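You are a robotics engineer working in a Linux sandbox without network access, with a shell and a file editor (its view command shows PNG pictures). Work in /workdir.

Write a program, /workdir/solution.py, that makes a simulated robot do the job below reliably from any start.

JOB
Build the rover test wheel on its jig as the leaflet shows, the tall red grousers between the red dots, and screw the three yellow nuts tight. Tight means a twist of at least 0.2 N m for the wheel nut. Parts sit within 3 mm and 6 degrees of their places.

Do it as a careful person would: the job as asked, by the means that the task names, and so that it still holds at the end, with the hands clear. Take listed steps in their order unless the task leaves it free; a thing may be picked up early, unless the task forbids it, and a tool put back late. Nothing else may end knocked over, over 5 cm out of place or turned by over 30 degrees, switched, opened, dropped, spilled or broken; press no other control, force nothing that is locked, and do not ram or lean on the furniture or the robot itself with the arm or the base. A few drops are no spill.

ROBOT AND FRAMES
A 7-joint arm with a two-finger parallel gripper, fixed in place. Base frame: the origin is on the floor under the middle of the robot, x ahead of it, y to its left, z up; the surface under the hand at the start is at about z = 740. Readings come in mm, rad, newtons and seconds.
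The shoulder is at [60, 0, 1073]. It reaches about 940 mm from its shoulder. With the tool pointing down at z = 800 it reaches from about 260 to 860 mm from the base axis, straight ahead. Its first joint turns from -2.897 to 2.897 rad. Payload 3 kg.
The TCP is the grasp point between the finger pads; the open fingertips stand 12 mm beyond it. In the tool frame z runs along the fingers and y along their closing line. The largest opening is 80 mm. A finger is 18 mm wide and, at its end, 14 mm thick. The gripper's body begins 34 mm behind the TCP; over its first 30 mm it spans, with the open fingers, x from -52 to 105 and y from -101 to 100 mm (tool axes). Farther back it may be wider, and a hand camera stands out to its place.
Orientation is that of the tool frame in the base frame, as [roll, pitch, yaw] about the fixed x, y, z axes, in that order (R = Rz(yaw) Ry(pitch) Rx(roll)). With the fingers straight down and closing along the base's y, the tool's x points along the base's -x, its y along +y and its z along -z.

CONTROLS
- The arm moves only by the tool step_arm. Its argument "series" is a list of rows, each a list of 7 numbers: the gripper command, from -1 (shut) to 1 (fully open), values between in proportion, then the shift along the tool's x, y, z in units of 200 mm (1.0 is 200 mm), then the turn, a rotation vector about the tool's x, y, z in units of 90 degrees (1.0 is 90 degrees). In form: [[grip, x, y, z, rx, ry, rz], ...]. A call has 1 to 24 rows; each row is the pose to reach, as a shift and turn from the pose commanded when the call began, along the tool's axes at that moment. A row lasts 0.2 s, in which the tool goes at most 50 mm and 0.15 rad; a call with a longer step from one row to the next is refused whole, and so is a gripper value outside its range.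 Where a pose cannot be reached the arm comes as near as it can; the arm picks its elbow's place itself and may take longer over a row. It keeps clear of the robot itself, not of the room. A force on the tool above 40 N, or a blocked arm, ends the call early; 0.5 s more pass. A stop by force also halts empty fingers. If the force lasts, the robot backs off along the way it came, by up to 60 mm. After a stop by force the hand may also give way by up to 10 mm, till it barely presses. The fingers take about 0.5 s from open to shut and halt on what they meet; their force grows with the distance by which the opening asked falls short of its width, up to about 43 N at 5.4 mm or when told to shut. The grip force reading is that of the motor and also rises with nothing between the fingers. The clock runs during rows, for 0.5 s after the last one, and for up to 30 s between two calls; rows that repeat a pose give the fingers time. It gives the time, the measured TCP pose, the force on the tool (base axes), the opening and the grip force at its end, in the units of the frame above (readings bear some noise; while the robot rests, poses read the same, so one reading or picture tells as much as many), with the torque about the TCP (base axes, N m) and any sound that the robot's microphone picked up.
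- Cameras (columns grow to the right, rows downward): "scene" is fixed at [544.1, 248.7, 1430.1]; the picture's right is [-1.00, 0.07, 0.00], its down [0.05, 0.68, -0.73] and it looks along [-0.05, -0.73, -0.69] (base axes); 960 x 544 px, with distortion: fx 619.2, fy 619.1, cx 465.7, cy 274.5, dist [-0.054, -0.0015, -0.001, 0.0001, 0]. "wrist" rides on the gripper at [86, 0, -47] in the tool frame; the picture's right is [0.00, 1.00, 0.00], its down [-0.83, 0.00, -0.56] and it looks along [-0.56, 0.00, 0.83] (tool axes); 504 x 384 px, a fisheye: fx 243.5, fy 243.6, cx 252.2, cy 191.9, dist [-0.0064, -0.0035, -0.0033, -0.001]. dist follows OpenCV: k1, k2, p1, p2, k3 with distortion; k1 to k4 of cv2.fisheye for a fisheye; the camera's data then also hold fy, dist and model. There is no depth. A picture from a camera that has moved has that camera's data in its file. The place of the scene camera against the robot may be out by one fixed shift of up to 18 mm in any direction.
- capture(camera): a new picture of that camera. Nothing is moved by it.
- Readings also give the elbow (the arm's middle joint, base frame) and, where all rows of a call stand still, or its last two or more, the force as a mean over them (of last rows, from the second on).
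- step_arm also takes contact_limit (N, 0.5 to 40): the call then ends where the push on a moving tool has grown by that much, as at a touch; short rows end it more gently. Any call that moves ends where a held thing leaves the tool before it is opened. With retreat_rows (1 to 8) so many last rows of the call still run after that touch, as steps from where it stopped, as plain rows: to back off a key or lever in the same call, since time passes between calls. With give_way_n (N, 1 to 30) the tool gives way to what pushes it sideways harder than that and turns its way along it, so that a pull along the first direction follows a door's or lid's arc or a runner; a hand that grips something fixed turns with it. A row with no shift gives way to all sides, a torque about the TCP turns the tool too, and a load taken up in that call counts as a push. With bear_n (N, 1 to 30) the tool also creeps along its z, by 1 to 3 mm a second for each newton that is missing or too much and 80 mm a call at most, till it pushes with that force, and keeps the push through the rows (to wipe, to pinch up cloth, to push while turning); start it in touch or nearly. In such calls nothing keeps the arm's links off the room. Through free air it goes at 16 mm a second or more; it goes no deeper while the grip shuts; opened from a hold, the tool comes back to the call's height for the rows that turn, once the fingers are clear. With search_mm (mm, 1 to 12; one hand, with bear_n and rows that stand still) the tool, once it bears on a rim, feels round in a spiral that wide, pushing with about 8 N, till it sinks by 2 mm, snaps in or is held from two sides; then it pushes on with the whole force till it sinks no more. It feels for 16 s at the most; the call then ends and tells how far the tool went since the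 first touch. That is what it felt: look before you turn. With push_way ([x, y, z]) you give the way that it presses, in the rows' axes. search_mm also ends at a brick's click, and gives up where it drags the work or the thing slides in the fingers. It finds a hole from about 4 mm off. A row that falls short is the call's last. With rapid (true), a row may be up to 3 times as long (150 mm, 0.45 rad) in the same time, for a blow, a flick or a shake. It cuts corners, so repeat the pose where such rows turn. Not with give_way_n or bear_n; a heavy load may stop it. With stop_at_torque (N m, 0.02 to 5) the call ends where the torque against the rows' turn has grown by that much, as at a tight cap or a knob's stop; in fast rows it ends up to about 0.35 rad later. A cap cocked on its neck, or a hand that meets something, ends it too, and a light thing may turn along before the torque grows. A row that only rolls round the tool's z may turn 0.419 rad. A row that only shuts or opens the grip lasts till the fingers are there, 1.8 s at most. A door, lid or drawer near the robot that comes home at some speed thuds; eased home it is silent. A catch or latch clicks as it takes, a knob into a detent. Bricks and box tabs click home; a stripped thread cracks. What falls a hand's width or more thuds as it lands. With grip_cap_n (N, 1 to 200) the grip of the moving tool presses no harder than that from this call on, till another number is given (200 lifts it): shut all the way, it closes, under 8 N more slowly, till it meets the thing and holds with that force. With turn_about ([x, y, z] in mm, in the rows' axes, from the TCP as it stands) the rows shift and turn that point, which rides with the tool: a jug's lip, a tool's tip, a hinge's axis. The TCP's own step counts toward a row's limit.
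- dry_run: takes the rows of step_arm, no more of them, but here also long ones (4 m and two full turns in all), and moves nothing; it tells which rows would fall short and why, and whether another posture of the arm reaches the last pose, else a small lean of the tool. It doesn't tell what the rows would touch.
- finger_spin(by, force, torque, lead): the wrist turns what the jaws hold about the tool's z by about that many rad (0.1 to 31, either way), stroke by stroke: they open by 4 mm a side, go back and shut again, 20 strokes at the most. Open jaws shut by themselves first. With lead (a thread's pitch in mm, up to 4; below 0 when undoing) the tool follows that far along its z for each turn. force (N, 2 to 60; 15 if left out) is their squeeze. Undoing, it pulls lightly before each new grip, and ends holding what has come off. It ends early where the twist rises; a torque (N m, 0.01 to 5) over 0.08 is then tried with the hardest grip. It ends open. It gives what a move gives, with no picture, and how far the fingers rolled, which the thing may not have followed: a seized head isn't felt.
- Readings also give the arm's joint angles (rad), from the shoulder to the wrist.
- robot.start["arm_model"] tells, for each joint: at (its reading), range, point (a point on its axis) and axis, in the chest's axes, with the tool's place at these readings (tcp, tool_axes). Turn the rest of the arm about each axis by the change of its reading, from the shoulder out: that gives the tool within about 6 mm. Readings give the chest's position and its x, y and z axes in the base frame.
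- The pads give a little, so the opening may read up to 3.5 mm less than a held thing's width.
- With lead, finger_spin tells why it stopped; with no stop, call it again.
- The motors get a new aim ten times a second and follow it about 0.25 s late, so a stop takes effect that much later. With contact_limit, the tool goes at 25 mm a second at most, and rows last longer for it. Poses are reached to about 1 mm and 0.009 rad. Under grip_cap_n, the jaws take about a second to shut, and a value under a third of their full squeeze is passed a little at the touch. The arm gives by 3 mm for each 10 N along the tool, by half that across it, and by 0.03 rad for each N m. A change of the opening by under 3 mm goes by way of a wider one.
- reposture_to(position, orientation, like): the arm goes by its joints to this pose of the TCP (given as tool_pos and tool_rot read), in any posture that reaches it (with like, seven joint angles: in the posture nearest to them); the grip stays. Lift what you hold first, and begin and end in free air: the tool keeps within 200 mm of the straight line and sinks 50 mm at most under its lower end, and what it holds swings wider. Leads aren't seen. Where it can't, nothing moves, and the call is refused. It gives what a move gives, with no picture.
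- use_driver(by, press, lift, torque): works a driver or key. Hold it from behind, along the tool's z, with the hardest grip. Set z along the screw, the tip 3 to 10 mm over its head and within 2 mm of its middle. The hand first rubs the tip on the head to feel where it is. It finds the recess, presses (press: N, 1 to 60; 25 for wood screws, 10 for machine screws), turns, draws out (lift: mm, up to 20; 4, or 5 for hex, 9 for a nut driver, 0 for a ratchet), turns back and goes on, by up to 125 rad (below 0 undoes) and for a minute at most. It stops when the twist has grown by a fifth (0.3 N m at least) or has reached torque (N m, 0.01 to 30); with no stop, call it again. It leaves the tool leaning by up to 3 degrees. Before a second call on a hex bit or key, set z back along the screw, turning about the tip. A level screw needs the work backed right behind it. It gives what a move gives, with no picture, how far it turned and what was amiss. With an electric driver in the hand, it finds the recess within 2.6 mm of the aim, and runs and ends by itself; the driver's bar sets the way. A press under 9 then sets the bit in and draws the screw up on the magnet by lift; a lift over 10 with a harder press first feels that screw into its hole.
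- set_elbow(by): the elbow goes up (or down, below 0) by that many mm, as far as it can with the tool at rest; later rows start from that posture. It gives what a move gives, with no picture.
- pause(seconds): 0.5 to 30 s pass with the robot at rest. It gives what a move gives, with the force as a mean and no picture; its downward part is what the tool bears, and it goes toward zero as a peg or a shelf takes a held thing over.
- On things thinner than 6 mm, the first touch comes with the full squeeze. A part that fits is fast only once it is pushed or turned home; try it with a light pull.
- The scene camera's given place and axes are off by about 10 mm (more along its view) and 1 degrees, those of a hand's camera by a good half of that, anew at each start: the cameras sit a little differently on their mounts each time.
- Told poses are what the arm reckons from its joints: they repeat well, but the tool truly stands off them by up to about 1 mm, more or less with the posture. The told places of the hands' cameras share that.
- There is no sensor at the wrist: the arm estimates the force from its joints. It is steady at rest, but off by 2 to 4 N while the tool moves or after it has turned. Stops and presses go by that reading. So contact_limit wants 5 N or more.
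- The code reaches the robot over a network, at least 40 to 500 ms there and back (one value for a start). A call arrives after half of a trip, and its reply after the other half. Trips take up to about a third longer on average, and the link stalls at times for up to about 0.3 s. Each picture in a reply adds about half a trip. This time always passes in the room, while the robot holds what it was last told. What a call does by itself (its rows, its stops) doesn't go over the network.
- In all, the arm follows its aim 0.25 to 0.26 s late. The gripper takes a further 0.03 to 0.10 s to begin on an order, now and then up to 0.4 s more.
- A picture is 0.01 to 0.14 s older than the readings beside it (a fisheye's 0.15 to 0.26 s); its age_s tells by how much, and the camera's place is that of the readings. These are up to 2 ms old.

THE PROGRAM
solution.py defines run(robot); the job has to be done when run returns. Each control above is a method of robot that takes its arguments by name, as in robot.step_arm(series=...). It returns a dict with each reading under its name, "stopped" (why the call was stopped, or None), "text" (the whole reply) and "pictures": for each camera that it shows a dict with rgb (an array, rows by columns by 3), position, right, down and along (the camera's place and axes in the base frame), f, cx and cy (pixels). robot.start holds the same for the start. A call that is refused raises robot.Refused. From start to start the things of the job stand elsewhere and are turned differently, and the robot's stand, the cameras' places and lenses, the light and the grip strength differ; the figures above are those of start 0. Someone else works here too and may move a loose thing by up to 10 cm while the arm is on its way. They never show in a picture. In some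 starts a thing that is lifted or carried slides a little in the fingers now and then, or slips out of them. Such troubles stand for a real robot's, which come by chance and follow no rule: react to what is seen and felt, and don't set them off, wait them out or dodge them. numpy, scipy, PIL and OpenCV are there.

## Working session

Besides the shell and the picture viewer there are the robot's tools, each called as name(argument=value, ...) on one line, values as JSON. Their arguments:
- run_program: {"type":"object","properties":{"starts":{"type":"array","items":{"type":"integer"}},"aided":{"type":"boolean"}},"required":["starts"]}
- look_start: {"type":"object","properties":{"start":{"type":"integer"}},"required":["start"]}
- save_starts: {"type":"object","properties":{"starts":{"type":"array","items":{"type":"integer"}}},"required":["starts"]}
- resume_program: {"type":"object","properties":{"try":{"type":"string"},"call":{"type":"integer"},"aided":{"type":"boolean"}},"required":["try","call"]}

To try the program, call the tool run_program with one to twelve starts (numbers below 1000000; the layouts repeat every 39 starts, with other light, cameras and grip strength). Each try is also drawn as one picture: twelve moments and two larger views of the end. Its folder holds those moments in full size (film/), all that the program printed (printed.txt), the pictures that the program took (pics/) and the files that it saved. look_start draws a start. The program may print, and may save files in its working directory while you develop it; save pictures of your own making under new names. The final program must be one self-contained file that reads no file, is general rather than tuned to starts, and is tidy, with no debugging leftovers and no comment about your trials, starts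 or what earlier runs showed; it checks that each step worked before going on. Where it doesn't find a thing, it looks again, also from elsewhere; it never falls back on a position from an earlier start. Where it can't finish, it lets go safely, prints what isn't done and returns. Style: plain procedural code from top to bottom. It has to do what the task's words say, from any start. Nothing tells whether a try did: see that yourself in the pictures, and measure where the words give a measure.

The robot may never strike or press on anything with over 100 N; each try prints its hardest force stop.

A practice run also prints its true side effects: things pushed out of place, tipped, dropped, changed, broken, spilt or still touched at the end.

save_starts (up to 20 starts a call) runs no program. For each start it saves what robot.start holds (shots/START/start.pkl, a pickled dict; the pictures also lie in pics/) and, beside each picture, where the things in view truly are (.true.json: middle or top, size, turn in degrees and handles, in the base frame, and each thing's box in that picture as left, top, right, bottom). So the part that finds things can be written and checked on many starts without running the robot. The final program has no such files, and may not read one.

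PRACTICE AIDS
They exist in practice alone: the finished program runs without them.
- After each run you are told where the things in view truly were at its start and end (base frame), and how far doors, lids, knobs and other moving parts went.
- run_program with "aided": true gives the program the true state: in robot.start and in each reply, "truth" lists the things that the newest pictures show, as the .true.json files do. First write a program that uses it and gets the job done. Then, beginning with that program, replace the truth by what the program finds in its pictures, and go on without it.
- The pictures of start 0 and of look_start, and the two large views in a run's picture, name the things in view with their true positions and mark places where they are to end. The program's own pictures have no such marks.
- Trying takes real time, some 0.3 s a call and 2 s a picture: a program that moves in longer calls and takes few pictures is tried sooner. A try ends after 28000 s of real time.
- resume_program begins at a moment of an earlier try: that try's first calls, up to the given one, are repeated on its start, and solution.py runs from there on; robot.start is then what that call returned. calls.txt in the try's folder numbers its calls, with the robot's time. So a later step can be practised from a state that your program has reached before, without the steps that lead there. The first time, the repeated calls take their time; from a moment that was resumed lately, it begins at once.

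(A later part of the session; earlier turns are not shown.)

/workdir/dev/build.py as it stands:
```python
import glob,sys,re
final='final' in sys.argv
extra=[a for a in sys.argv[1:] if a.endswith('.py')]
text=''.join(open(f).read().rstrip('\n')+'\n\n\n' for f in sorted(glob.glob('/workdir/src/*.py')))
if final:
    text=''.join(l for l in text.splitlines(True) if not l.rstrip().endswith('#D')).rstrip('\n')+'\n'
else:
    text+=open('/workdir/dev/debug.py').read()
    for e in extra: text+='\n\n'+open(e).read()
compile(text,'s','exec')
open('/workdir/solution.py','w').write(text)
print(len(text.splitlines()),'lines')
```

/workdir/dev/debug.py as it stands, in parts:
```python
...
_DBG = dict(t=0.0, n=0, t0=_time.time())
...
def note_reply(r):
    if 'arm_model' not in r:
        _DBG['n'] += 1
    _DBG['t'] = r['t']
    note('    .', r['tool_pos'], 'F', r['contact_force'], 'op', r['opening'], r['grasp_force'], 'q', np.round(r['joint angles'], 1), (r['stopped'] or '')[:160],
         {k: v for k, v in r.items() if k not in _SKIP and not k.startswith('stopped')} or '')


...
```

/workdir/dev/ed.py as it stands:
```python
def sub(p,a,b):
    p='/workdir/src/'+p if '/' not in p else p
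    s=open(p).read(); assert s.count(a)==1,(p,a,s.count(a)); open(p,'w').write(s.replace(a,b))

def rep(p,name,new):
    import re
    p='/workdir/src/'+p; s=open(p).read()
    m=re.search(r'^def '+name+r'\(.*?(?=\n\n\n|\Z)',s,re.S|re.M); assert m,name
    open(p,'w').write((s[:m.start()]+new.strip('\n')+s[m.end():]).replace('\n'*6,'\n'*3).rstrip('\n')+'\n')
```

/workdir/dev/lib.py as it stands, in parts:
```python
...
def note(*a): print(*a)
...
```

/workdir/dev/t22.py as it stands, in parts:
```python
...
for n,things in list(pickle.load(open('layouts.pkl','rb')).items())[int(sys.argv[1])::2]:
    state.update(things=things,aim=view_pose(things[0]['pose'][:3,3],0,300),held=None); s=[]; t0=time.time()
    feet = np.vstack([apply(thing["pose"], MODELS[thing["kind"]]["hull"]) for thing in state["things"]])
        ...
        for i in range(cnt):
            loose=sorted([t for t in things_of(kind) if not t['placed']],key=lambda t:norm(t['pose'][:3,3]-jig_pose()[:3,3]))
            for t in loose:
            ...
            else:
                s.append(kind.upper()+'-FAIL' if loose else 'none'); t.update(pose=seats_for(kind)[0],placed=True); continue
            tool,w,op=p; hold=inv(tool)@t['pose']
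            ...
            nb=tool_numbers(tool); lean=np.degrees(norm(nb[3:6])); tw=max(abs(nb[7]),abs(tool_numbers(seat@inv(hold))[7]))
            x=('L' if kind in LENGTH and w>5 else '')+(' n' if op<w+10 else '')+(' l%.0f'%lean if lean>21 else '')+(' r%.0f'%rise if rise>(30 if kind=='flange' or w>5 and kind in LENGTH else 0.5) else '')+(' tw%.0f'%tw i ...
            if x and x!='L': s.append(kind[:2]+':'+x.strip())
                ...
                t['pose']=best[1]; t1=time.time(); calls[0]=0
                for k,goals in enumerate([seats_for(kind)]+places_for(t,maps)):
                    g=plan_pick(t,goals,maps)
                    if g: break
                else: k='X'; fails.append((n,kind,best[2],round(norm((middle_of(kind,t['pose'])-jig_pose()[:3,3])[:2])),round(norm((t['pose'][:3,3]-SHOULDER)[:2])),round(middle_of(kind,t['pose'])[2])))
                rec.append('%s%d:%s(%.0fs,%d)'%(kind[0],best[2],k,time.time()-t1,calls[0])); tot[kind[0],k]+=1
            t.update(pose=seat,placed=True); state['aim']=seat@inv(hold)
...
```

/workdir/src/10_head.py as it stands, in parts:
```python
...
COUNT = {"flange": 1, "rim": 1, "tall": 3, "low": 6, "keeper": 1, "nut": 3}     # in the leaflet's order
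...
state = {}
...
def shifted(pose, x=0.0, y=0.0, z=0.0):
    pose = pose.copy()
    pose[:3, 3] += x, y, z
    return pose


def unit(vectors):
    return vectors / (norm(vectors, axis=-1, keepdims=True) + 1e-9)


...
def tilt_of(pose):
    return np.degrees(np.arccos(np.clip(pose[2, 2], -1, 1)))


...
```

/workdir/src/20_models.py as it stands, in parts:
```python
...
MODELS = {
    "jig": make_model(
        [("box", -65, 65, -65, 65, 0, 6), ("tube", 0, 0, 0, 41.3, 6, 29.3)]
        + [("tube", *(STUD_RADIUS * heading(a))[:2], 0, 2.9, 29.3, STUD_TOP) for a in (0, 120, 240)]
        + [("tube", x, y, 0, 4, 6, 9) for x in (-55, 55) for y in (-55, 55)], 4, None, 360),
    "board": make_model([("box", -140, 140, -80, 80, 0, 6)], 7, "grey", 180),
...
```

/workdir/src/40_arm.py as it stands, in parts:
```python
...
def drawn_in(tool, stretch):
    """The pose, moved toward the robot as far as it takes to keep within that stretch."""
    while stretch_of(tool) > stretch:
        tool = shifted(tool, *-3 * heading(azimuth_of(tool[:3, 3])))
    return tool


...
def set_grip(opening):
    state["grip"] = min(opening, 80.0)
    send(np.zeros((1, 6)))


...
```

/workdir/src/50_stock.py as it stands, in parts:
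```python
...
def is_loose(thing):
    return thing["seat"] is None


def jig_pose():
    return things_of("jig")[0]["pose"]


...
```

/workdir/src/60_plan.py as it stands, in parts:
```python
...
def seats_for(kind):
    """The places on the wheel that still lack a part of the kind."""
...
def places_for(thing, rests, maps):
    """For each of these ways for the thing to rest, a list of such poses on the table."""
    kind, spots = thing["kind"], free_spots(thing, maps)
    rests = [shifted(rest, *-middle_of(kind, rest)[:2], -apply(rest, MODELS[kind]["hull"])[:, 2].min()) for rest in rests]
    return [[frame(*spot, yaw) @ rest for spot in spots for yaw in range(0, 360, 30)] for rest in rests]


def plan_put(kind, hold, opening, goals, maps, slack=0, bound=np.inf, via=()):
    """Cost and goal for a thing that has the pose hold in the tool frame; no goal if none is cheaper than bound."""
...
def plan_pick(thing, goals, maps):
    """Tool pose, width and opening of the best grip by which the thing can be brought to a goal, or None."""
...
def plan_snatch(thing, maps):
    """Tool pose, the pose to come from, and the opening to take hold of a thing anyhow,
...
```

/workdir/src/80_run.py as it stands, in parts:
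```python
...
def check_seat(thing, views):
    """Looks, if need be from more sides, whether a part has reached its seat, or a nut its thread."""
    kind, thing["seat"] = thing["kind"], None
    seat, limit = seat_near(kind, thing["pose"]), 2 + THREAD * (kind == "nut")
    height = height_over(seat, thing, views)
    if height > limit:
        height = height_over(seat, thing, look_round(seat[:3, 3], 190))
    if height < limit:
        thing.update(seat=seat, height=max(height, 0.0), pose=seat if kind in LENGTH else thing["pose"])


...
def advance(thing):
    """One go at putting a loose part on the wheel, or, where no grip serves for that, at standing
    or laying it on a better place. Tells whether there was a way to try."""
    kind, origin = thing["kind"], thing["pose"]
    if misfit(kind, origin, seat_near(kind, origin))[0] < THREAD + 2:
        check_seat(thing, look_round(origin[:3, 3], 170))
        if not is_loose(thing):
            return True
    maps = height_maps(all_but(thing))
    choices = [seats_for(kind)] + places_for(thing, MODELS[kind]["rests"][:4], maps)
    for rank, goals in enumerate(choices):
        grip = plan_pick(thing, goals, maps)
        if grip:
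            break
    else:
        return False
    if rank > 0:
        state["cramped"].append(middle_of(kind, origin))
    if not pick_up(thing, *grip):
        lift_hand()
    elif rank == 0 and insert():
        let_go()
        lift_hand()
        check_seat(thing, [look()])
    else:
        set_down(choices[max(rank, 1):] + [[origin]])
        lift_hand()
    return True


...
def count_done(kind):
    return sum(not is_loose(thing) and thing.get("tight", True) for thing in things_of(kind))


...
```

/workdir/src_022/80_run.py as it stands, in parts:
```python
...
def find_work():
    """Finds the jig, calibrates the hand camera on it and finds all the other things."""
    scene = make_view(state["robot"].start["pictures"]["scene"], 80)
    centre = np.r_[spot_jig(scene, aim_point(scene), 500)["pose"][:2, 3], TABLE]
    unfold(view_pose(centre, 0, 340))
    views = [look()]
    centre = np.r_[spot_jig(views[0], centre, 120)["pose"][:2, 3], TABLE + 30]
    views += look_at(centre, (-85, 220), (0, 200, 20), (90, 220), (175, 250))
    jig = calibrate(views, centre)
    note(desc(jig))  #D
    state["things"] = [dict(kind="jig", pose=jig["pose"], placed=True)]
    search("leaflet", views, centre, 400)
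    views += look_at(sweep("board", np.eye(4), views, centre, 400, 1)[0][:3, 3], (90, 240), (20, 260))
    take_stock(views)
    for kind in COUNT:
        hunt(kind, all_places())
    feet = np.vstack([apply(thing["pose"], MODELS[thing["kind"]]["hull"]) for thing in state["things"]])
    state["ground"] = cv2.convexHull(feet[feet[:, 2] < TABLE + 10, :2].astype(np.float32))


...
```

```bash
cd /workdir && python3 - <<'EOF'
exec(open('dev/ed.py').read())
sub('80_run.py','    if rank > 0:\n','    if rank > 1:\n')
sub('/workdir/dev/debug.py',"    _DBG['t'] = r['t']\n","    _DBG['t'] = r['t']\n    assert _time.time() - _DBG['t0'] < 2700, 'practice time cap'\n")
s=open('dev/t22.py').read()
s=s.replace("state.update(things=things,","[t.update(seat=None) for t in things]; state.update(cramped=[],things=things,")
s=s.replace("not t['placed']","is_loose(t)").replace("t.update(pose=seats_for(kind)[0],placed=True)","t.update(pose=seats_for(kind)[0],seat=seats_for(kind)[0])").replace("placed=True","seat=seat")
s=s.replace("places_for(t,maps)):","places_for(t,MODELS[kind]['rests'][:4],maps)):")
s=s.replace("else: k='X'; fails.append(","else:\n                    k='S' if plan_snatch(t,maps) else 'X'\n                    if k=='X': fails.append(")
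s=s.replace("                rec.append(","""                if k in (2,3,4):
                    hold2=inv(g[0])@t['pose']; t['pose']=plan_put(kind,hold2,g[2],goals,maps)[1]
                    ok=any(plan_pick(t,gl,maps) for gl in [seats_for(kind)]+places_for(t,MODELS[kind]['rests'][:1],maps)); k='%d%s'%(k,'+' if ok else '-')
                rec.append(""")
s=s.replace("else 0.5)","else 6.5 if kind=='nut' else 0.5)")
open('dev/t22.py','w').write(s)
EOF
cd dev; (timeout 570 python3 t22.py 0 > /tmp/n0.txt 2>&1 & timeout 570 python3 t22.py 1 > /tmp/n1.txt 2>&1; wait); cat /tmp/n0.txt /tmp/n1.txt | cut -c1-260
```

```text
0 14s ta:tw168   ## t0:2+(6s,4) l0:2+(5s,3)
2 22s ta:L r30 | ta:tw167   ## t-6:2+(5s,3) l-90:1(1s,1) l-32:2+(6s,3) n180:3+(7s,6) n68:0(1s,1)
4 50s ta:L r30 | ta:tw174   ## t6:2+(6s,4) l-90:3+(3s,4) l0:0(1s,1) n180:3+(36s,9)
6 18s ta:L r30 | ta:tw168   ## t6:2+(4s,4) t-6:2+(4s,3) l12:1(5s,3) n68:0(1s,1)
8 26s fl:r48 | ta:tw171 | ke:l25   ## t12:1(1s,1) l-18:2+(6s,3) l-22:2+(5s,3) l-90:3+(2s,6) l8:1(2s,1) l0:2+(7s,3)
10 15s ta:tw169   ## t-6:2+(6s,4) l-90:0(0s,3) n180:S(6s,1)
12 6s lo:r7 | lo:tw164   ## n68:2+(3s,3)
14 21s ta:L r30   ## t6:2+(5s,3) l8:2+(6s,3) l-90:0(0s,1) l-90:0(0s,2) n68:0(2s,1) n68:S(4s,1)
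16 12s lo:r16   ## l-90:3+(3s,7) l-8:2+(5s,4) l8:1(1s,1)
18 23s ta:L r30 | ta:tw173 | KEEPER-FAIL   ## l8:S(3s,1) l8:2+(5s,4) l8:2+(5s,4) n180:3+(7s,4)
20 45s ke:l25 r6   ## l8:2+(6s,4) l-90:3+(3s,6) l-8:1(1s,1) n180:3+(32s,8)
22 43s ta:tw167   ## l-16:2+(5s,5) n68:X(4s,0) n180:3+(31s,7)
24 42s ta:L r30 | ta:tw168   ## l0:2+(5s,4) l8:S(3s,1) n180:3+(30s,5)
26 12s ta:L r30 | ta:tw164   ## l-32:3+(2s,6) l-90:0(0s,1) l14:2+(5s,3) l-90:0(0s,3) n68:S(2s,1)
28 40s ta:tw169 | lo:r16   ## l8:2+(5s,3) l-90:0(0s,2) n180:3+(32s,8)
30 21s ta:L r30 | ta:tw168   ## t6:2+(4s,4) t16:X(3s,0) l-90:1(1s,1) l8:2+(5s,4) l-8:2+(5s,5)
32 8s ta:tw169   ## t16:S(3s,1) n68:S(3s,1)
34 15s ta:tw160 | lo:r7   ## t-90:0(0s,1) l8:2+(5s,4) l8:2+(4s,3) l-90:3+(1s,5) n68:2+(2s,3)
36 20s fl:r47 tw156 | ta:L r30 | lo:tw166   ## t2:2+(4s,5) l-90:X(4s,0) l-90:S(4s,1) l-12:2+(4s,3) l8:1(1s,1)
38 9s ta:tw169   ## l0:2+(7s,4)
Counter({('l', '2+'): 20, ('t', '2+'): 9, ('l', 1): 7, ('n', '3+'): 7, ('l', 0): 7, ('l', '3+'): 6, ('n', 'S'): 4, ('n', 0): 3, ('l', 'S'): 3, ('n', '2+'): 2, ('t', 1): 1, ('n', 'X'): 1, ('t', 'X'): 1, ('t', 'S'): 1, ('t', 0): 1, ('l', 'X'): 1})
[(22, 'nut', 68, 59, 691, 757), (30, 'tall', 16, 71, 603, 747), (36, 'low', -90, 58, 683, 759)]
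1 22s ta:tw163   ## t-6:X(3s,0) l-90:0(0s,1) n180:4-(15s,3) n68:0(0s,2)
3 16s ta:tw169   ## t10:S(3s,1) l8:X(3s,0) l-90:0(1s,3) n180:S(6s,1)
5 13s ta:L r30 | lo:tw167   ## t-90:3+(2s,8) l24:S(2s,1) l-90:0(1s,5) n180:S(6s,1)
7 10s    ## l8:2+(7s,5)
9 16s    ## t-90:1(1s,1) l8:2+(5s,5) l-34:2+(7s,4)
11 13s ta:tw168   ## t-90:0(0s,1) l8:2+(6s,4) l18:1(4s,1)
13 18s fl:r47 | ta:tw168   ## t6:1(1s,1) l-90:3+(5s,6) l-90:0(0s,2) l-24:2+(7s,3) l2:1(2s,1)
15 46s ta:r3 | ta:tw165 | lo:r7 | lo:l25 r14 | ke:l35   ## t6:2+(5s,3) l22:2+(5s,5) l-90:S(4s,1) l8:2+(5s,3) n180:3+(23s,8) n68:0(1s,1)
17 17s    ## t6:2+(5s,5) l8:2+(5s,4) l8:1(1s,1) n68:2+(3s,6)
19 6s ta:tw168   ## l-90:0(0s,1) n68:2+(3s,3)
21 6s lo:tw164   ## t-90:3+(2s,5) l-90:0(0s,7)
23 14s ta:L r30   ## t0:2+(5s,3) l-22:2+(5s,3) l-16:1(2s,1)
25 14s ta:tw173   ## t-90:3+(2s,5) t-90:1(2s,1) t6:2+(4s,4) l8:S(3s,1)
27 15s ta:tw173   ## l8:2+(5s,3) l8:2+(5s,4) l8:1(2s,1)
29 23s ta:L r30 | ta:tw158 | lo:tw159   ## t6:2+(5s,5) l18:2+(4s,3) l24:2+(5s,3) l22:2+(5s,7) n68:0(1s,2)
31 10s ta:L r30 | ta:tw163   ## n180:3+(7s,4)
33 32s ta:L r30   ## t0:X(3s,0) n180:3+(15s,5) n180:3+(11s,4)
35 14s ta:tw168   ## t-90:2+(5s,4) l8:2+(5s,5) n68:0(1s,1)
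37 18s ta:L r30   ## t-16:S(2s,1) l8:2+(5s,4) l-90:1(0s,1) l8:2+(5s,4) n68:S(2s,1)
Counter({('l', '2+'): 17, ('l', 0): 6, ('l', 1): 6, ('t', '2+'): 6, ('n', 0): 4, ('n', '3+'): 4, ('n', 'S'): 3, ('t', '3+'): 3, ('l', 'S'): 3, ('t', 1): 3, ('t', 'X'): 2, ('t', 'S'): 2, ('n', '2+'): 2, ('n', '4-'): 1, ('l', 'X'): 1, ('t', 0): 1, ('l', '3+'): 1
[(1, 'tall', -6, 77, 636, 747), (3, 'low', 8, 70, 740, 750), (33, 'tall', 0, 106, 650, 748)]
```

```bash
cd /workdir && cat > dev/x_drop2.py <<'EOF'
_move = move
_budget = dict(tall=1, low=1, nut=1)
def move(*w, **o):
    h = state['held']
    if h and o.get('stride') == 35 and len(w) > 6 and _budget.get(h['kind'], 0) > 0 and h['pose'][2, 3] > 744 and tilt_of(h['pose']) < 5 and count_done(h['kind']) >= COUNT[h['kind']] // 2:
        _budget[h['kind']] -= 1
        rng = np.random.default_rng(int(abs(h['pose'][0, 3] * 1000)))
        out = unit((w[-1] - jig_pose())[:2, 3]) * rng.uniform(5, 30) + rng.normal(0, 4, 2)
        _move(*w[:-2], drawn_in(shifted(w[-1], *out), 712), stride=35, turn=0.148)
        note('PRACTICE DROP', h['kind'], out)
        set_grip(state['width'] + 20)
        set_grip(0)
        return False
    return _move(*w, **o)
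EOF
python3 dev/build.py dev/x_drop2.py
```

```text
1606 lines
```

run_program(starts=[16,17,19,21,22,23,25,27], aided=true)

```text
start 16: the program ran to its end; ended at 340 s after 175 calls; force stops 0; side effects: none; picture: runs/025_start16/film.png
truly, at the start (base frame, mm): hub flange middle [506.0, 663.0, 752.0], turned -58.0 degrees; slotted rim middle [198.0, 539.0, 765.0], turned -85.0 degrees; tall grouser middle [505.0, 450.0, 768.0], turned 42.0 degrees; low grouser middle [466.0, 484.0, 768.0], turned 42.0 degrees; low grouser middle [536.0, 408.0, 768.0], turned 42.0 degrees; tall grouser middle [590.0, 457.0, 768.0], turned 42.0 degrees; low grouser middle [515.0, 529.0, 768.0], turned 42.0 degrees; low grouser middle [550.0, 491.0, 768.0], turned 42.0 degrees; tall grouser middle [569.0, 578.0, 768.0], turned 42.0 degrees; low grouser middle [600.0, 536.0, 768.0], turned 42.0 degrees; low grouser middle [635.0, 498.0, 768.0], turned 42.0 degrees; keeper disc middle [257.0, 742.0, 748.0], turned 176.0 degrees; wheel nut middle [412.0, 439.0, 759.0], turned 132.0 degrees; wheel nut middle [449.0, 398.0, 759.0], turned 132.0 degrees; wheel nut middle [474.0, 350.0, 759.0], turned 52.0 degrees; parts board middle [526.0, 469.0, 748.0], turned -48.0 degrees
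truly, at the end (base frame, mm): hub flange middle [369.0, 602.0, 782.0], turned -46.0 degrees; slotted rim middle [370.0, 602.0, 803.0], turned -165.0 degrees; tall grouser middle [450.0, 658.0, 743.0], turned 49.0 degrees; low grouser middle [466.0, 484.0, 768.0], turned 42.0 degrees; low grouser middle [536.0, 407.0, 768.0], turned 42.0 degrees; tall grouser middle [418.0, 650.0, 805.0], turned 45.0 degrees; low grouser middle [515.0, 529.0, 768.0], turned 42.0 degrees; low grouser middle [550.0, 491.0, 768.0], turned 42.0 degrees; tall grouser middle [305.0, 619.0, 805.0], turned 165.0 degrees; low grouser middle [600.0, 536.0, 768.0], turned 42.0 degrees; low grouser middle [635.0, 498.0, 768.0], turned 42.0 degrees; keeper disc middle [257.0, 742.0, 748.0], turned 176.0 degrees; wheel nut middle [412.0, 439.0, 759.0], turned 132.0 degrees; wheel nut middle [449.0, 398.0, 759.0], turned 132.0 degrees; wheel nut middle [474.0, 350.0, 759.0], turned 52.0 degrees; parts board middle [526.0, 469.0, 748.0], turned -48.0 degrees
Not done: 1 of 3 tall grousers
Not done: 6 of 6 low grousers
Not done: 1 of 1 keeper disc
Not done: 3 of 3 tight wheel nuts

start 17: the program crashed; ended at 1820 s after 808 calls; force stops 0; side effects: wheel grouser8 is still touched; picture: runs/025_start17/film.png
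truly, at the start (base frame, mm): hub flange middle [744.0, 352.0, 752.0], turned 84.0 degrees; slotted rim middle [467.0, 323.0, 765.0], turned -33.0 degrees; tall grouser middle [613.0, 98.0, 768.0], turned -5.0 degrees; low grouser middle [612.0, 151.0, 768.0], turned -5.0 degrees; low grouser middle [602.0, 47.0, 768.0], turned -5.0 degrees; tall grouser middle [675.0, 40.0, 768.0], turned -5.0 degrees; low grouser middle [679.0, 144.0, 768.0], turned -5.0 degrees; low grouser middle [674.0, 93.0, 768.0], turned -5.0 degrees; tall grouser middle [751.0, 137.0, 768.0], turned -5.0 degrees; low grouser middle [741.0, 86.0, 768.0], turned -5.0 degrees; low grouser middle [736.0, 34.0, 768.0], turned -5.0 degrees; keeper disc middle [595.0, 510.0, 748.0], turned 179.0 degrees; wheel nut middle [560.0, 174.0, 759.0], turned 25.0 degrees; wheel nut middle [556.0, 100.0, 759.0], turned -17.0 degrees; wheel nut middle [532.0, 51.0, 759.0], turned 85.0 degrees
truly, at the end (base frame, mm): hub flange middle [637.0, 315.0, 782.0], turned 29.0 degrees; slotted rim middle [637.0, 315.0, 803.0], turned -91.0 degrees; tall grouser middle [704.0, 314.0, 805.0], turned -1.0 degrees; low grouser middle [649.0, 376.0, 805.0], turned 79.0 degrees; low grouser middle [579.0, 295.0, 805.0], turned -161.0 degrees; tall grouser middle [602.0, 257.0, 805.0], turned -121.0 degrees; low grouser middle [580.0, 337.0, 805.0], turned 159.0 degrees; low grouser middle [685.0, 354.0, 805.0], turned 39.0 degrees; tall grouser middle [605.0, 374.0, 805.0], turned 119.0 degrees; low grouser middle [684.0, 275.0, 805.0], turned -41.0 degrees; low grouser middle [682.0, 275.0, 850.0], turned -37.0 degrees; keeper disc middle [595.0, 510.0, 748.0], turned 179.0 degrees; wheel nut middle [560.0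, 174.0, 759.0], turned 25.0 degrees; wheel nut middle [556.0, 100.0, 759.0], turned -17.0 degrees; wheel nut middle [532.0, 51.0, 759.0], turned 85.0 degrees; parts board middle [641.0, 96.0, 748.0], turned -95.0 degrees
Traceback (most recent call last):
  File "solution.py", line 1531, in run
    if not build(kind):
           ~~~~~^^^^^^
  File "solution.py", line 1508, in build
    if not any(way(thing) for way in ways for thing in loose):
           ~~~^^^^^^^^^^^^^^^^^^^^^^^^^^^^^^^^^^^^^^^^^^^^^^^
  File "solution.py", line 1508, in <genexpr>
    if not any(way(thing) for way in ways for thing in loose):
               ~~~^^^^^^^
  File "solution.py", line 1485, in advance
    elif rank == 0 and insert():
                       ~~~~~~^^
  File "solution.py", line 1255, in insert
    if push_in(tool, DEPTH[kind], max(THREAD * (kind == "nut"), rise_of(tool, state["loose"], maps))):
       ~~~~~~~^^^^^^^^^^^^^^^^^^^^^^^^^^^^^^^^^^^^^^^^^^^^^^^^^^^^^^^^^^^^^^^^^^^^^^^^^^^^^^^^^^^^^^^
  File "solution.py", line 1230, in push_in
    if not is_holding() or not is_free and (height() < enough or not feel_for_hole()) or height() < rise + 1.5:
                                                                     ~~~~~~~~~~~~~^^
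  File "solution.py", line 1215, in feel_for_hole
    reply = send(np.zeros((2, 6)), bear_n=5, search_mm=3, push_way=(-state["aim"][2, :3]).tolist())
  File "solution.py", line 672, in send
    return record(state["robot"].step_arm(series=rows_of(steps), **options), state["aim"] @ step_pose(steps[-1]))
  File "solution.py", line 662, in record
    note_reply(reply)  #D
    ~~~~~~~~~~^^^^^^^
  File "solution.py", line 1574, in note_reply
    assert _time.time() - _DBG['t0'] < 2700, 'practice time cap'
           ^^^^^^^^^^^^^^^^^^^^^^^^^^^^^^^^
AssertionError: practice time cap

start 19: the program ran to its end; ended at 1282 s after 702 calls; force stops 0; side effects: none; picture: runs/025_start19/film.png
truly, at the start (base frame, mm): hub flange middle [773.0, 129.0, 752.0], turned 76.0 degrees; slotted rim middle [483.0, 87.0, 765.0], turned 156.0 degrees; tall grouser middle [633.0, -122.0, 768.0], turned -6.0 degrees; low grouser middle [632.0, -70.0, 768.0], turned -6.0 degrees; low grouser middle [622.0, -173.0, 768.0], turned -6.0 degrees; tall grouser middle [694.0, -180.0, 768.0], turned -6.0 degrees; low grouser middle [699.0, -76.0, 768.0], turned -6.0 degrees; low grouser middle [694.0, -128.0, 768.0], turned -6.0 degrees; tall grouser middle [771.0, -84.0, 768.0], turned -6.0 degrees; low grouser middle [760.0, -135.0, 768.0], turned -6.0 degrees; low grouser middle [755.0, -187.0, 768.0], turned -6.0 degrees; keeper disc middle [696.0, 264.0, 748.0], turned 9.0 degrees; wheel nut middle [545.0, -67.0, 759.0], turned 5.0 degrees; wheel nut middle [548.0, -123.0, 759.0], turned 11.0 degrees; wheel nut middle [551.0, -169.0, 759.0], turned 84.0 degrees; parts board middle [661.0, -125.0, 748.0], turned -96.0 degrees
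truly, at the end (base frame, mm): slotted rim middle [636.0, 65.0, 803.0], turned 149.0 degrees; tall grouser middle [604.0, 124.0, 805.0], turned 119.0 degrees; low grouser middle [648.0, 126.0, 805.0], turned 80.0 degrees; low grouser middle [647.0, 4.0, 805.0], turned -80.0 degrees; tall grouser middle [602.0, 7.0, 805.0], turned -121.0 degrees; low grouser middle [684.0, 104.0, 805.0], turned 39.0 degrees; low grouser middle [683.0, 25.0, 805.0], turned -40.0 degrees; tall grouser middle [704.0, 65.0, 805.0], turned -1.0 degrees; low grouser middle [579.0, 87.0, 805.0], turned 160.0 degrees; low grouser middle [578.0, 44.0, 805.0], turned -161.0 degrees; keeper disc middle [638.0, 65.0, 836.0], turned 30.0 degrees; wheel nut middle [669.0, 65.0, 845.0], turned 38.0 degrees; wheel nut middle [621.0, 38.0, 845.0], turned -93.0 degrees; wheel nut middle [621.0, 93.0, 845.0], turned 152.0 degrees; parts board middle [661.0, -125.0, 748.0], turned -96.0 degrees; wheel leaflet middle [945.0, 98.0, 873.0], turned -88.0 degrees
The wheel is built and its three nuts are tight.

start 21: the program crashed; ended at 1854 s after 1472 calls; force stops 0; side effects: none; picture: runs/025_start21/film.png
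truly, at the start (base frame, mm): hub flange middle [493.0, -613.0, 752.0], turned -115.0 degrees; slotted rim middle [266.0, -323.0, 765.0], turned 94.0 degrees; tall grouser middle [279.0, -640.0, 768.0], turned -38.0 degrees; low grouser middle [307.0, -595.0, 768.0], turned -38.0 degrees; low grouser middle [243.0, -677.0, 768.0], turned -38.0 degrees; tall grouser middle [301.0, -722.0, 768.0], turned -38.0 degrees; low grouser middle [360.0, -636.0, 768.0], turned -38.0 degrees; low grouser middle [328.0, -677.0, 768.0], turned -38.0 degrees; tall grouser middle [417.0, -680.0, 768.0], turned -38.0 degrees; low grouser middle [381.0, -718.0, 768.0], turned -38.0 degrees; low grouser middle [349.0, -759.0, 768.0], turned -38.0 degrees; keeper disc middle [530.0, -388.0, 748.0], turned -82.0 degrees; wheel nut middle [263.0, -555.0, 759.0], turned -67.0 degrees; wheel nut middle [219.0, -593.0, 759.0], turned 52.0 degrees; wheel nut middle [193.0, -627.0, 759.0], turned -112.0 degrees
truly, at the end (base frame, mm): slotted rim middle [390.0, -510.0, 803.0], turned -15.0 degrees; tall grouser middle [325.0, -527.0, 805.0], turned -165.0 degrees; low grouser middle [335.0, -483.0, 805.0], turned 153.0 degrees; low grouser middle [400.0, -583.0, 770.0], turned -84.0 degrees; tall grouser middle [438.0, -558.0, 805.0], turned -45.0 degrees; low grouser middle [354.0, -561.0, 805.0], turned -125.0 degrees; low grouser middle [365.0, -454.0, 805.0], turned 115.0 degrees; keeper disc middle [390.0, -511.0, 837.0], turned -134.0 degrees; wheel nut middle [263.0, -555.0, 759.0], turned -67.0 degrees; wheel nut middle [219.0, -593.0, 759.0], turned 52.0 degrees; wheel nut middle [193.0, -627.0, 759.0], turned -112.0 degrees; parts board middle [302.0, -657.0, 748.0],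 turned -128.0 degrees; sample tin middle [131.0, -774.0, 757.0], turned -139.0 degrees; shipping label middle [200.0, -914.0, 815.0], turned -135.0 degrees; wheel leaflet middle [604.0, -724.0, 873.0], turned -135.0 degrees; label feeder middle [225.0, -939.0, 777.0], turned -135.0 degrees
Traceback (most recent call last):
  File "solution.py", line 1531, in run
    if not build(kind):
           ~~~~~^^^^^^
  File "solution.py", line 1508, in build
    if not any(way(thing) for way in ways for thing in loose):
           ~~~^^^^^^^^^^^^^^^^^^^^^^^^^^^^^^^^^^^^^^^^^^^^^^^
  File "solution.py", line 1508, in <genexpr>
    if not any(way(thing) for way in ways for thing in loose):
               ~~~^^^^^^^
  File "solution.py", line 1483, in advance
    if not pick_up(thing, *grip):
           ~~~~~~~^^^^^^^^^^^^^^
  File "solution.py", line 1157, in pick_up
    if not travel(shifted(tool, z=75)):
           ~~~~~~^^^^^^^^^^^^^^^^^^^^^
  File "solution.py", line 1121, in travel
    return move(way[0], *way, goal, stride=35, turn=0.148, rest=1)
  File "solution.py", line 1606, in move
    return _move(*w, **o)
  File "solution.py", line 691, in move
    reply = send([step_between(start, pose) for pose in batch], **options)
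  File "solution.py", line 672, in send
    return record(state["robot"].step_arm(series=rows_of(steps), **options), state["aim"] @ step_pose(steps[-1]))
  File "solution.py", line 662, in record
    note_reply(reply)  #D
    ~~~~~~~~~~^^^^^^^
  File "solution.py", line 1574, in note_reply
    assert _time.time() - _DBG['t0'] < 2700, 'practice time cap'
           ^^^^^^^^^^^^^^^^^^^^^^^^^^^^^^^^
AssertionError: practice time cap

start 22: the program ran to its end; ended at 687 s after 396 calls; force stops 1, the hardest at 40 N; side effects: none; picture: runs/025_start22/film.png
truly, at the start (base frame, mm): hub flange middle [519.0, 640.0, 752.0], turned -141.0 degrees; slotted rim middle [285.0, 491.0, 765.0], turned 33.0 degrees; tall grouser middle [557.0, 303.0, 768.0], turned 36.0 degrees; low grouser middle [522.0, 342.0, 768.0], turned 36.0 degrees; low grouser middle [583.0, 258.0, 768.0], turned 36.0 degrees; tall grouser middle [641.0, 300.0, 768.0], turned 36.0 degrees; low grouser middle [576.0, 381.0, 768.0], turned 36.0 degrees; low grouser middle [606.0, 339.0, 768.0], turned 36.0 degrees; tall grouser middle [634.0, 424.0, 768.0], turned 36.0 degrees; low grouser middle [661.0, 379.0, 768.0], turned 36.0 degrees; low grouser middle [691.0, 337.0, 768.0], turned 36.0 degrees; keeper disc middle [362.0, 703.0, 748.0], turned 10.0 degrees; wheel nut middle [463.0, 303.0, 759.0], turned 126.0 degrees; wheel nut middle [495.0, 258.0, 759.0], turned 126.0 degrees; wheel nut middle [537.0, 215.0, 759.0], turned -130.0 degrees; parts board middle [580.0, 320.0, 748.0], turned -54.0 degrees
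truly, at the end (base frame, mm): hub flange middle [475.0, 496.0, 782.0], turned -45.0 degrees; slotted rim middle [476.0, 497.0, 803.0], turned -45.0 degrees; tall grouser middle [411.0, 514.0, 805.0], turned 165.0 degrees; low grouser middle [526.0, 461.0, 805.0], turned -34.0 degrees; low grouser middle [481.0, 558.0, 805.0], turned 86.0 degrees; tall grouser middle [494.0, 432.0, 805.0], turned -75.0 degrees; low grouser middle [450.0, 441.0, 805.0], turned -115.0 degrees; low grouser middle [538.0, 502.0, 805.0], turned 5.0 degrees; tall grouser middle [523.0, 545.0, 805.0], turned 45.0 degrees; low grouser middle [507.0, 584.0, 744.0], turned 63.0 degrees; low grouser middle [441.0, 547.0, 805.0], turned 125.0 degrees; keeper disc middle [362.0, 703.0, 748.0], turned 10.0 degrees; wheel nut middle [463.0, 303.0, 759.0], turned 126.0 degrees; wheel nut middle [495.0, 258.0, 759.0], turned 126.0 degrees; wheel nut middle [538.0, 215.0, 759.0], turned -130.0 degrees; parts board middle [580.0, 320.0, 748.0], turned -54.0 degrees
Not done: 1 of 6 low grousers
Not done: 1 of 1 keeper disc
Not done: 3 of 3 tight wheel nuts

start 23: the program ran to its end; ended at 1280 s after 661 calls; force stops 0; side effects: none; picture: runs/025_start23/film.png
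truly, at the start (base frame, mm): hub flange middle [187.0, 754.0, 752.0], turned -55.0 degrees; slotted rim middle [101.0, 446.0, 765.0], turned 87.0 degrees; tall grouser middle [368.0, 555.0, 768.0], turned 97.0 degrees; low grouser middle [317.0, 543.0, 768.0], turned 97.0 degrees; low grouser middle [420.0, 555.0, 768.0], turned 97.0 degrees; tall grouser middle [412.0, 627.0, 768.0], turned 97.0 degrees; low grouser middle [309.0, 610.0, 768.0], turned 97.0 degrees; low grouser middle [361.0, 616.0, 768.0], turned 97.0 degrees; tall grouser middle [301.0, 682.0, 768.0], turned 97.0 degrees; low grouser middle [353.0, 682.0, 768.0], turned 97.0 degrees; low grouser middle [405.0, 688.0, 768.0], turned 97.0 degrees; keeper disc middle [-11.0, 644.0, 748.0], turned 123.0 degrees; wheel nut middle [336.0, 476.0, 759.0], turned -98.0 degrees; wheel nut middle [377.0, 479.0, 759.0], turned -173.0 degrees; wheel nut middle [431.0, 485.0, 759.0], turned -173.0 degrees; parts board middle [365.0, 583.0, 748.0], turned 7.0 degrees
truly, at the end (base frame, mm): slotted rim middle [185.0, 637.0, 803.0], turned 0.0 degrees; tall grouser middle [185.0, 704.0, 805.0], turned 90.0 degrees; low grouser middle [124.0, 647.0, 805.0], turned 170.0 degrees; low grouser middle [225.0, 684.0, 805.0], turned 51.0 degrees; tall grouser middle [243.0, 604.0, 805.0], turned -30.0 degrees; low grouser middle [164.0, 579.0, 805.0], turned -109.0 degrees; low grouser middle [206.0, 579.0, 805.0], turned -70.0 degrees; tall grouser middle [127.0, 603.0, 805.0], turned -149.0 degrees; low grouser middle [145.0, 684.0, 805.0], turned 130.0 degrees; low grouser middle [246.0, 647.0, 805.0], turned 11.0 degrees; keeper disc middle [185.0, 637.0, 836.0], turned 0.0 degrees; wheel nut middle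 [185.0, 669.0, 845.0], turned -120.0 degrees; wheel nut middle [-195.0, 657.0, 752.0], turned -176.0 degrees; wheel nut middle [213.0, 621.0, 845.0], turned -31.0 degrees; parts board middle [365.0, 583.0, 748.0], turned 7.0 degrees; wheel leaflet middle [191.0, 929.0, 873.0], turned 0.0 degrees
Not done: 1 of 3 tight wheel nuts

start 25: the program ran to its end; ended at 1268 s after 623 calls; force stops 0; side effects: none; picture: runs/025_start25/film.png
truly, at the start (base frame, mm): hub flange middle [515.0, 643.0, 752.0], turned -88.0 degrees; slotted rim middle [209.0, 603.0, 765.0], turned 88.0 degrees; tall grouser middle [527.0, 313.0, 768.0], turned 44.0 degrees; low grouser middle [487.0, 346.0, 768.0], turned 44.0 degrees; low grouser middle [559.0, 272.0, 768.0], turned 44.0 degrees; tall grouser middle [611.0, 322.0, 768.0], turned 44.0 degrees; low grouser middle [535.0, 393.0, 768.0], turned 44.0 degrees; low grouser middle [571.0, 356.0, 768.0], turned 44.0 degrees; tall grouser middle [587.0, 444.0, 768.0], turned 44.0 degrees; low grouser middle [619.0, 402.0, 768.0], turned 44.0 degrees; low grouser middle [656.0, 365.0, 768.0], turned 44.0 degrees; keeper disc middle [310.0, 754.0, 748.0], turned 119.0 degrees; wheel nut middle [423.0, 315.0, 759.0], turned 151.0 degrees; wheel nut middle [462.0, 248.0, 759.0], turned 117.0 degrees; wheel nut middle [511.0, 220.0, 759.0], turned 134.0 degrees
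truly, at the end (base frame, mm): hub flange middle [440.0, 532.0, 782.0], turned 75.0 degrees; slotted rim middle [440.0, 532.0, 803.0], turned 75.0 degrees; tall grouser middle [488.0, 580.0, 805.0], turned 45.0 degrees; low grouser middle [491.0, 498.0, 805.0], turned -34.0 degrees; low grouser middle [404.0, 583.0, 805.0], turned 126.0 degrees; tall grouser middle [458.0, 467.0, 805.0], turned -74.0 degrees; low grouser middle [445.0, 594.0, 805.0], turned 85.0 degrees; low grouser middle [359.0, 495.0, 762.0], turned -155.0 degrees; tall grouser middle [375.0, 550.0, 805.0], turned 166.0 degrees; low grouser middle [502.0, 538.0, 805.0], turned 6.0 degrees; low grouser middle [385.0, 506.0, 805.0], turned -154.0 degrees; keeper disc middle [310.0, 754.0, 748.0], turned 119.0 degrees; wheel nut middle [423.0, 315.0, 759.0], turned 151.0 degrees; wheel nut middle [462.0, 248.0, 759.0], turned 117.0 degrees; wheel nut middle [511.0, 220.0, 759.0], turned 134.0 degrees; parts board middle [548.0, 333.0, 748.0], turned -46.0 degrees
Not done: 1 of 6 low grousers
Not done: 1 of 1 keeper disc
Not done: 3 of 3 tight wheel nuts

start 27: the program ran to its end; ended at 1325 s after 701 calls; force stops 0; side effects: none; picture: runs/025_start27/film.png
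truly, at the start (base frame, mm): hub flange middle [355.0, 417.0, 752.0], turned -45.0 degrees; slotted rim middle [137.0, 548.0, 765.0], turned -138.0 degrees; tall grouser middle [563.0, 374.0, 768.0], turned 44.0 degrees; low grouser middle [523.0, 408.0, 768.0], turned 44.0 degrees; low grouser middle [595.0, 333.0, 768.0], turned 44.0 degrees; tall grouser middle [647.0, 383.0, 768.0], turned 44.0 degrees; low grouser middle [571.0, 454.0, 768.0], turned 44.0 degrees; low grouser middle [607.0, 417.0, 768.0], turned 44.0 degrees; tall grouser middle [624.0, 505.0, 768.0], turned 44.0 degrees; low grouser middle [656.0, 463.0, 768.0], turned 44.0 degrees; low grouser middle [692.0, 426.0, 768.0], turned 44.0 degrees; keeper disc middle [381.0, 709.0, 748.0], turned 132.0 degrees; wheel nut middle [470.0, 361.0, 759.0], turned 134.0 degrees; wheel nut middle [502.0, 310.0, 759.0], turned 79.0 degrees; wheel nut middle [546.0, 282.0, 759.0], turned 134.0 degrees; parts board middle [583.0, 394.0, 748.0], turned -46.0 degrees
truly, at the end (base frame, mm): slotted rim middle [440.0, 532.0, 803.0], turned -165.0 degrees; tall grouser middle [376.0, 550.0, 805.0], turned 165.0 degrees; low grouser middle [414.0, 476.0, 805.0], turned -115.0 degrees; tall grouser middle [458.0, 467.0, 805.0], turned -75.0 degrees; low grouser middle [491.0, 496.0, 805.0], turned -35.0 degrees; low grouser middle [502.0, 537.0, 805.0], turned 5.0 degrees; tall grouser middle [488.0, 580.0, 805.0], turned 45.0 degrees; low grouser middle [385.0, 506.0, 805.0], turned -155.0 degrees; low grouser middle [405.0, 582.0, 805.0], turned 125.0 degrees; keeper disc middle [440.0, 532.0, 836.0], turned -165.0 degrees; wheel nut middle [462.0, 554.0, 845.0], turned -91.0 degrees; wheel nut middle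 [409.0, 540.0, 845.0], turned 67.0 degrees; wheel nut middle [448.0, 501.0, 845.0], turned -84.0 degrees; parts board middle [584.0, 394.0, 748.0], turned -46.0 degrees; wheel leaflet middle [610.0, 796.0, 873.0], turned -44.0 degrees; sample tin middle [704.0, 272.0, 757.0], turned -49.0 degrees
The wheel is built and its three nuts are tight.
```

```bash
cd /workdir && ls . src dev runs | head -150 && wc -l src/*
```

```text
.:
dev
lay.py
lay2.py
pics
runs
shots
solution.py
src
src_019
src_022
start0
v

dev:
L.sh
S.py
base0.py
base1.py
build.py
cal.pkl
cam0.py
cases.pkl
cases.py
cases2.pkl
debug.py
ed.py
layouts.pkl
lib.py
mont.py
t1.py
t10.py
t11.py
t12.py
t13.py
t14.py
t15.py
t16.py
t17.py
t18.py
t19.py
t2.py
t20.py
t21.py
t22.py
t23.py
t24.py
t25.py
t26.py
t27.py
t28.py
t29.py
t3.py
t4.py
t5.py
t6.py
t7.py
t8.py
t9.py
tt.py
x_drop.py
x_drop2.py
x_dry.py
x_pole.py
x_quick.py
x_survey.py
x_torque.py
x_touch.py

runs:
003_start10
004_start10
005_start10
006_start10
007_start10
008_start10
009_start10
010_start0
010_start1
010_start12
010_start14
010_start15
010_start2
010_start20
010_start26
010_start3
010_start32
010_start5
010_start8
011_start14
011_start32
012_start14
013_start14
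013_start20
013_start32
013_start33
014_start14
014_start32
015_start14
015_start32
016_start14
016_start32
017_start14
017_start32
018_start0
018_start13
018_start18
018_start2
019_start1
019_start13
019_start15
019_start18
019_start24
019_start34
019_start36
019_start8
020_start1
021_start1
022_start11
022_start3
022_start4
022_start6
022_start7
022_start9
023_start4
024_start4
025_start16
025_start17
025_start19
025_start21
025_start22
025_start23
025_start25
025_start27

src:
10_head.py
20_models.py
30_vision.py
35_calibration.py
40_arm.py
50_stock.py
60_plan.py
70_handling.py
75_nuts.py
80_run.py
  102 src/10_head.py
  175 src/20_models.py
  269 src/30_vision.py
   47 src/35_calibration.py
  144 src/40_arm.py
  139 src/50_stock.py
  202 src/60_plan.py
  212 src/70_handling.py
   34 src/75_nuts.py
  201 src/80_run.py
 1525 total
```

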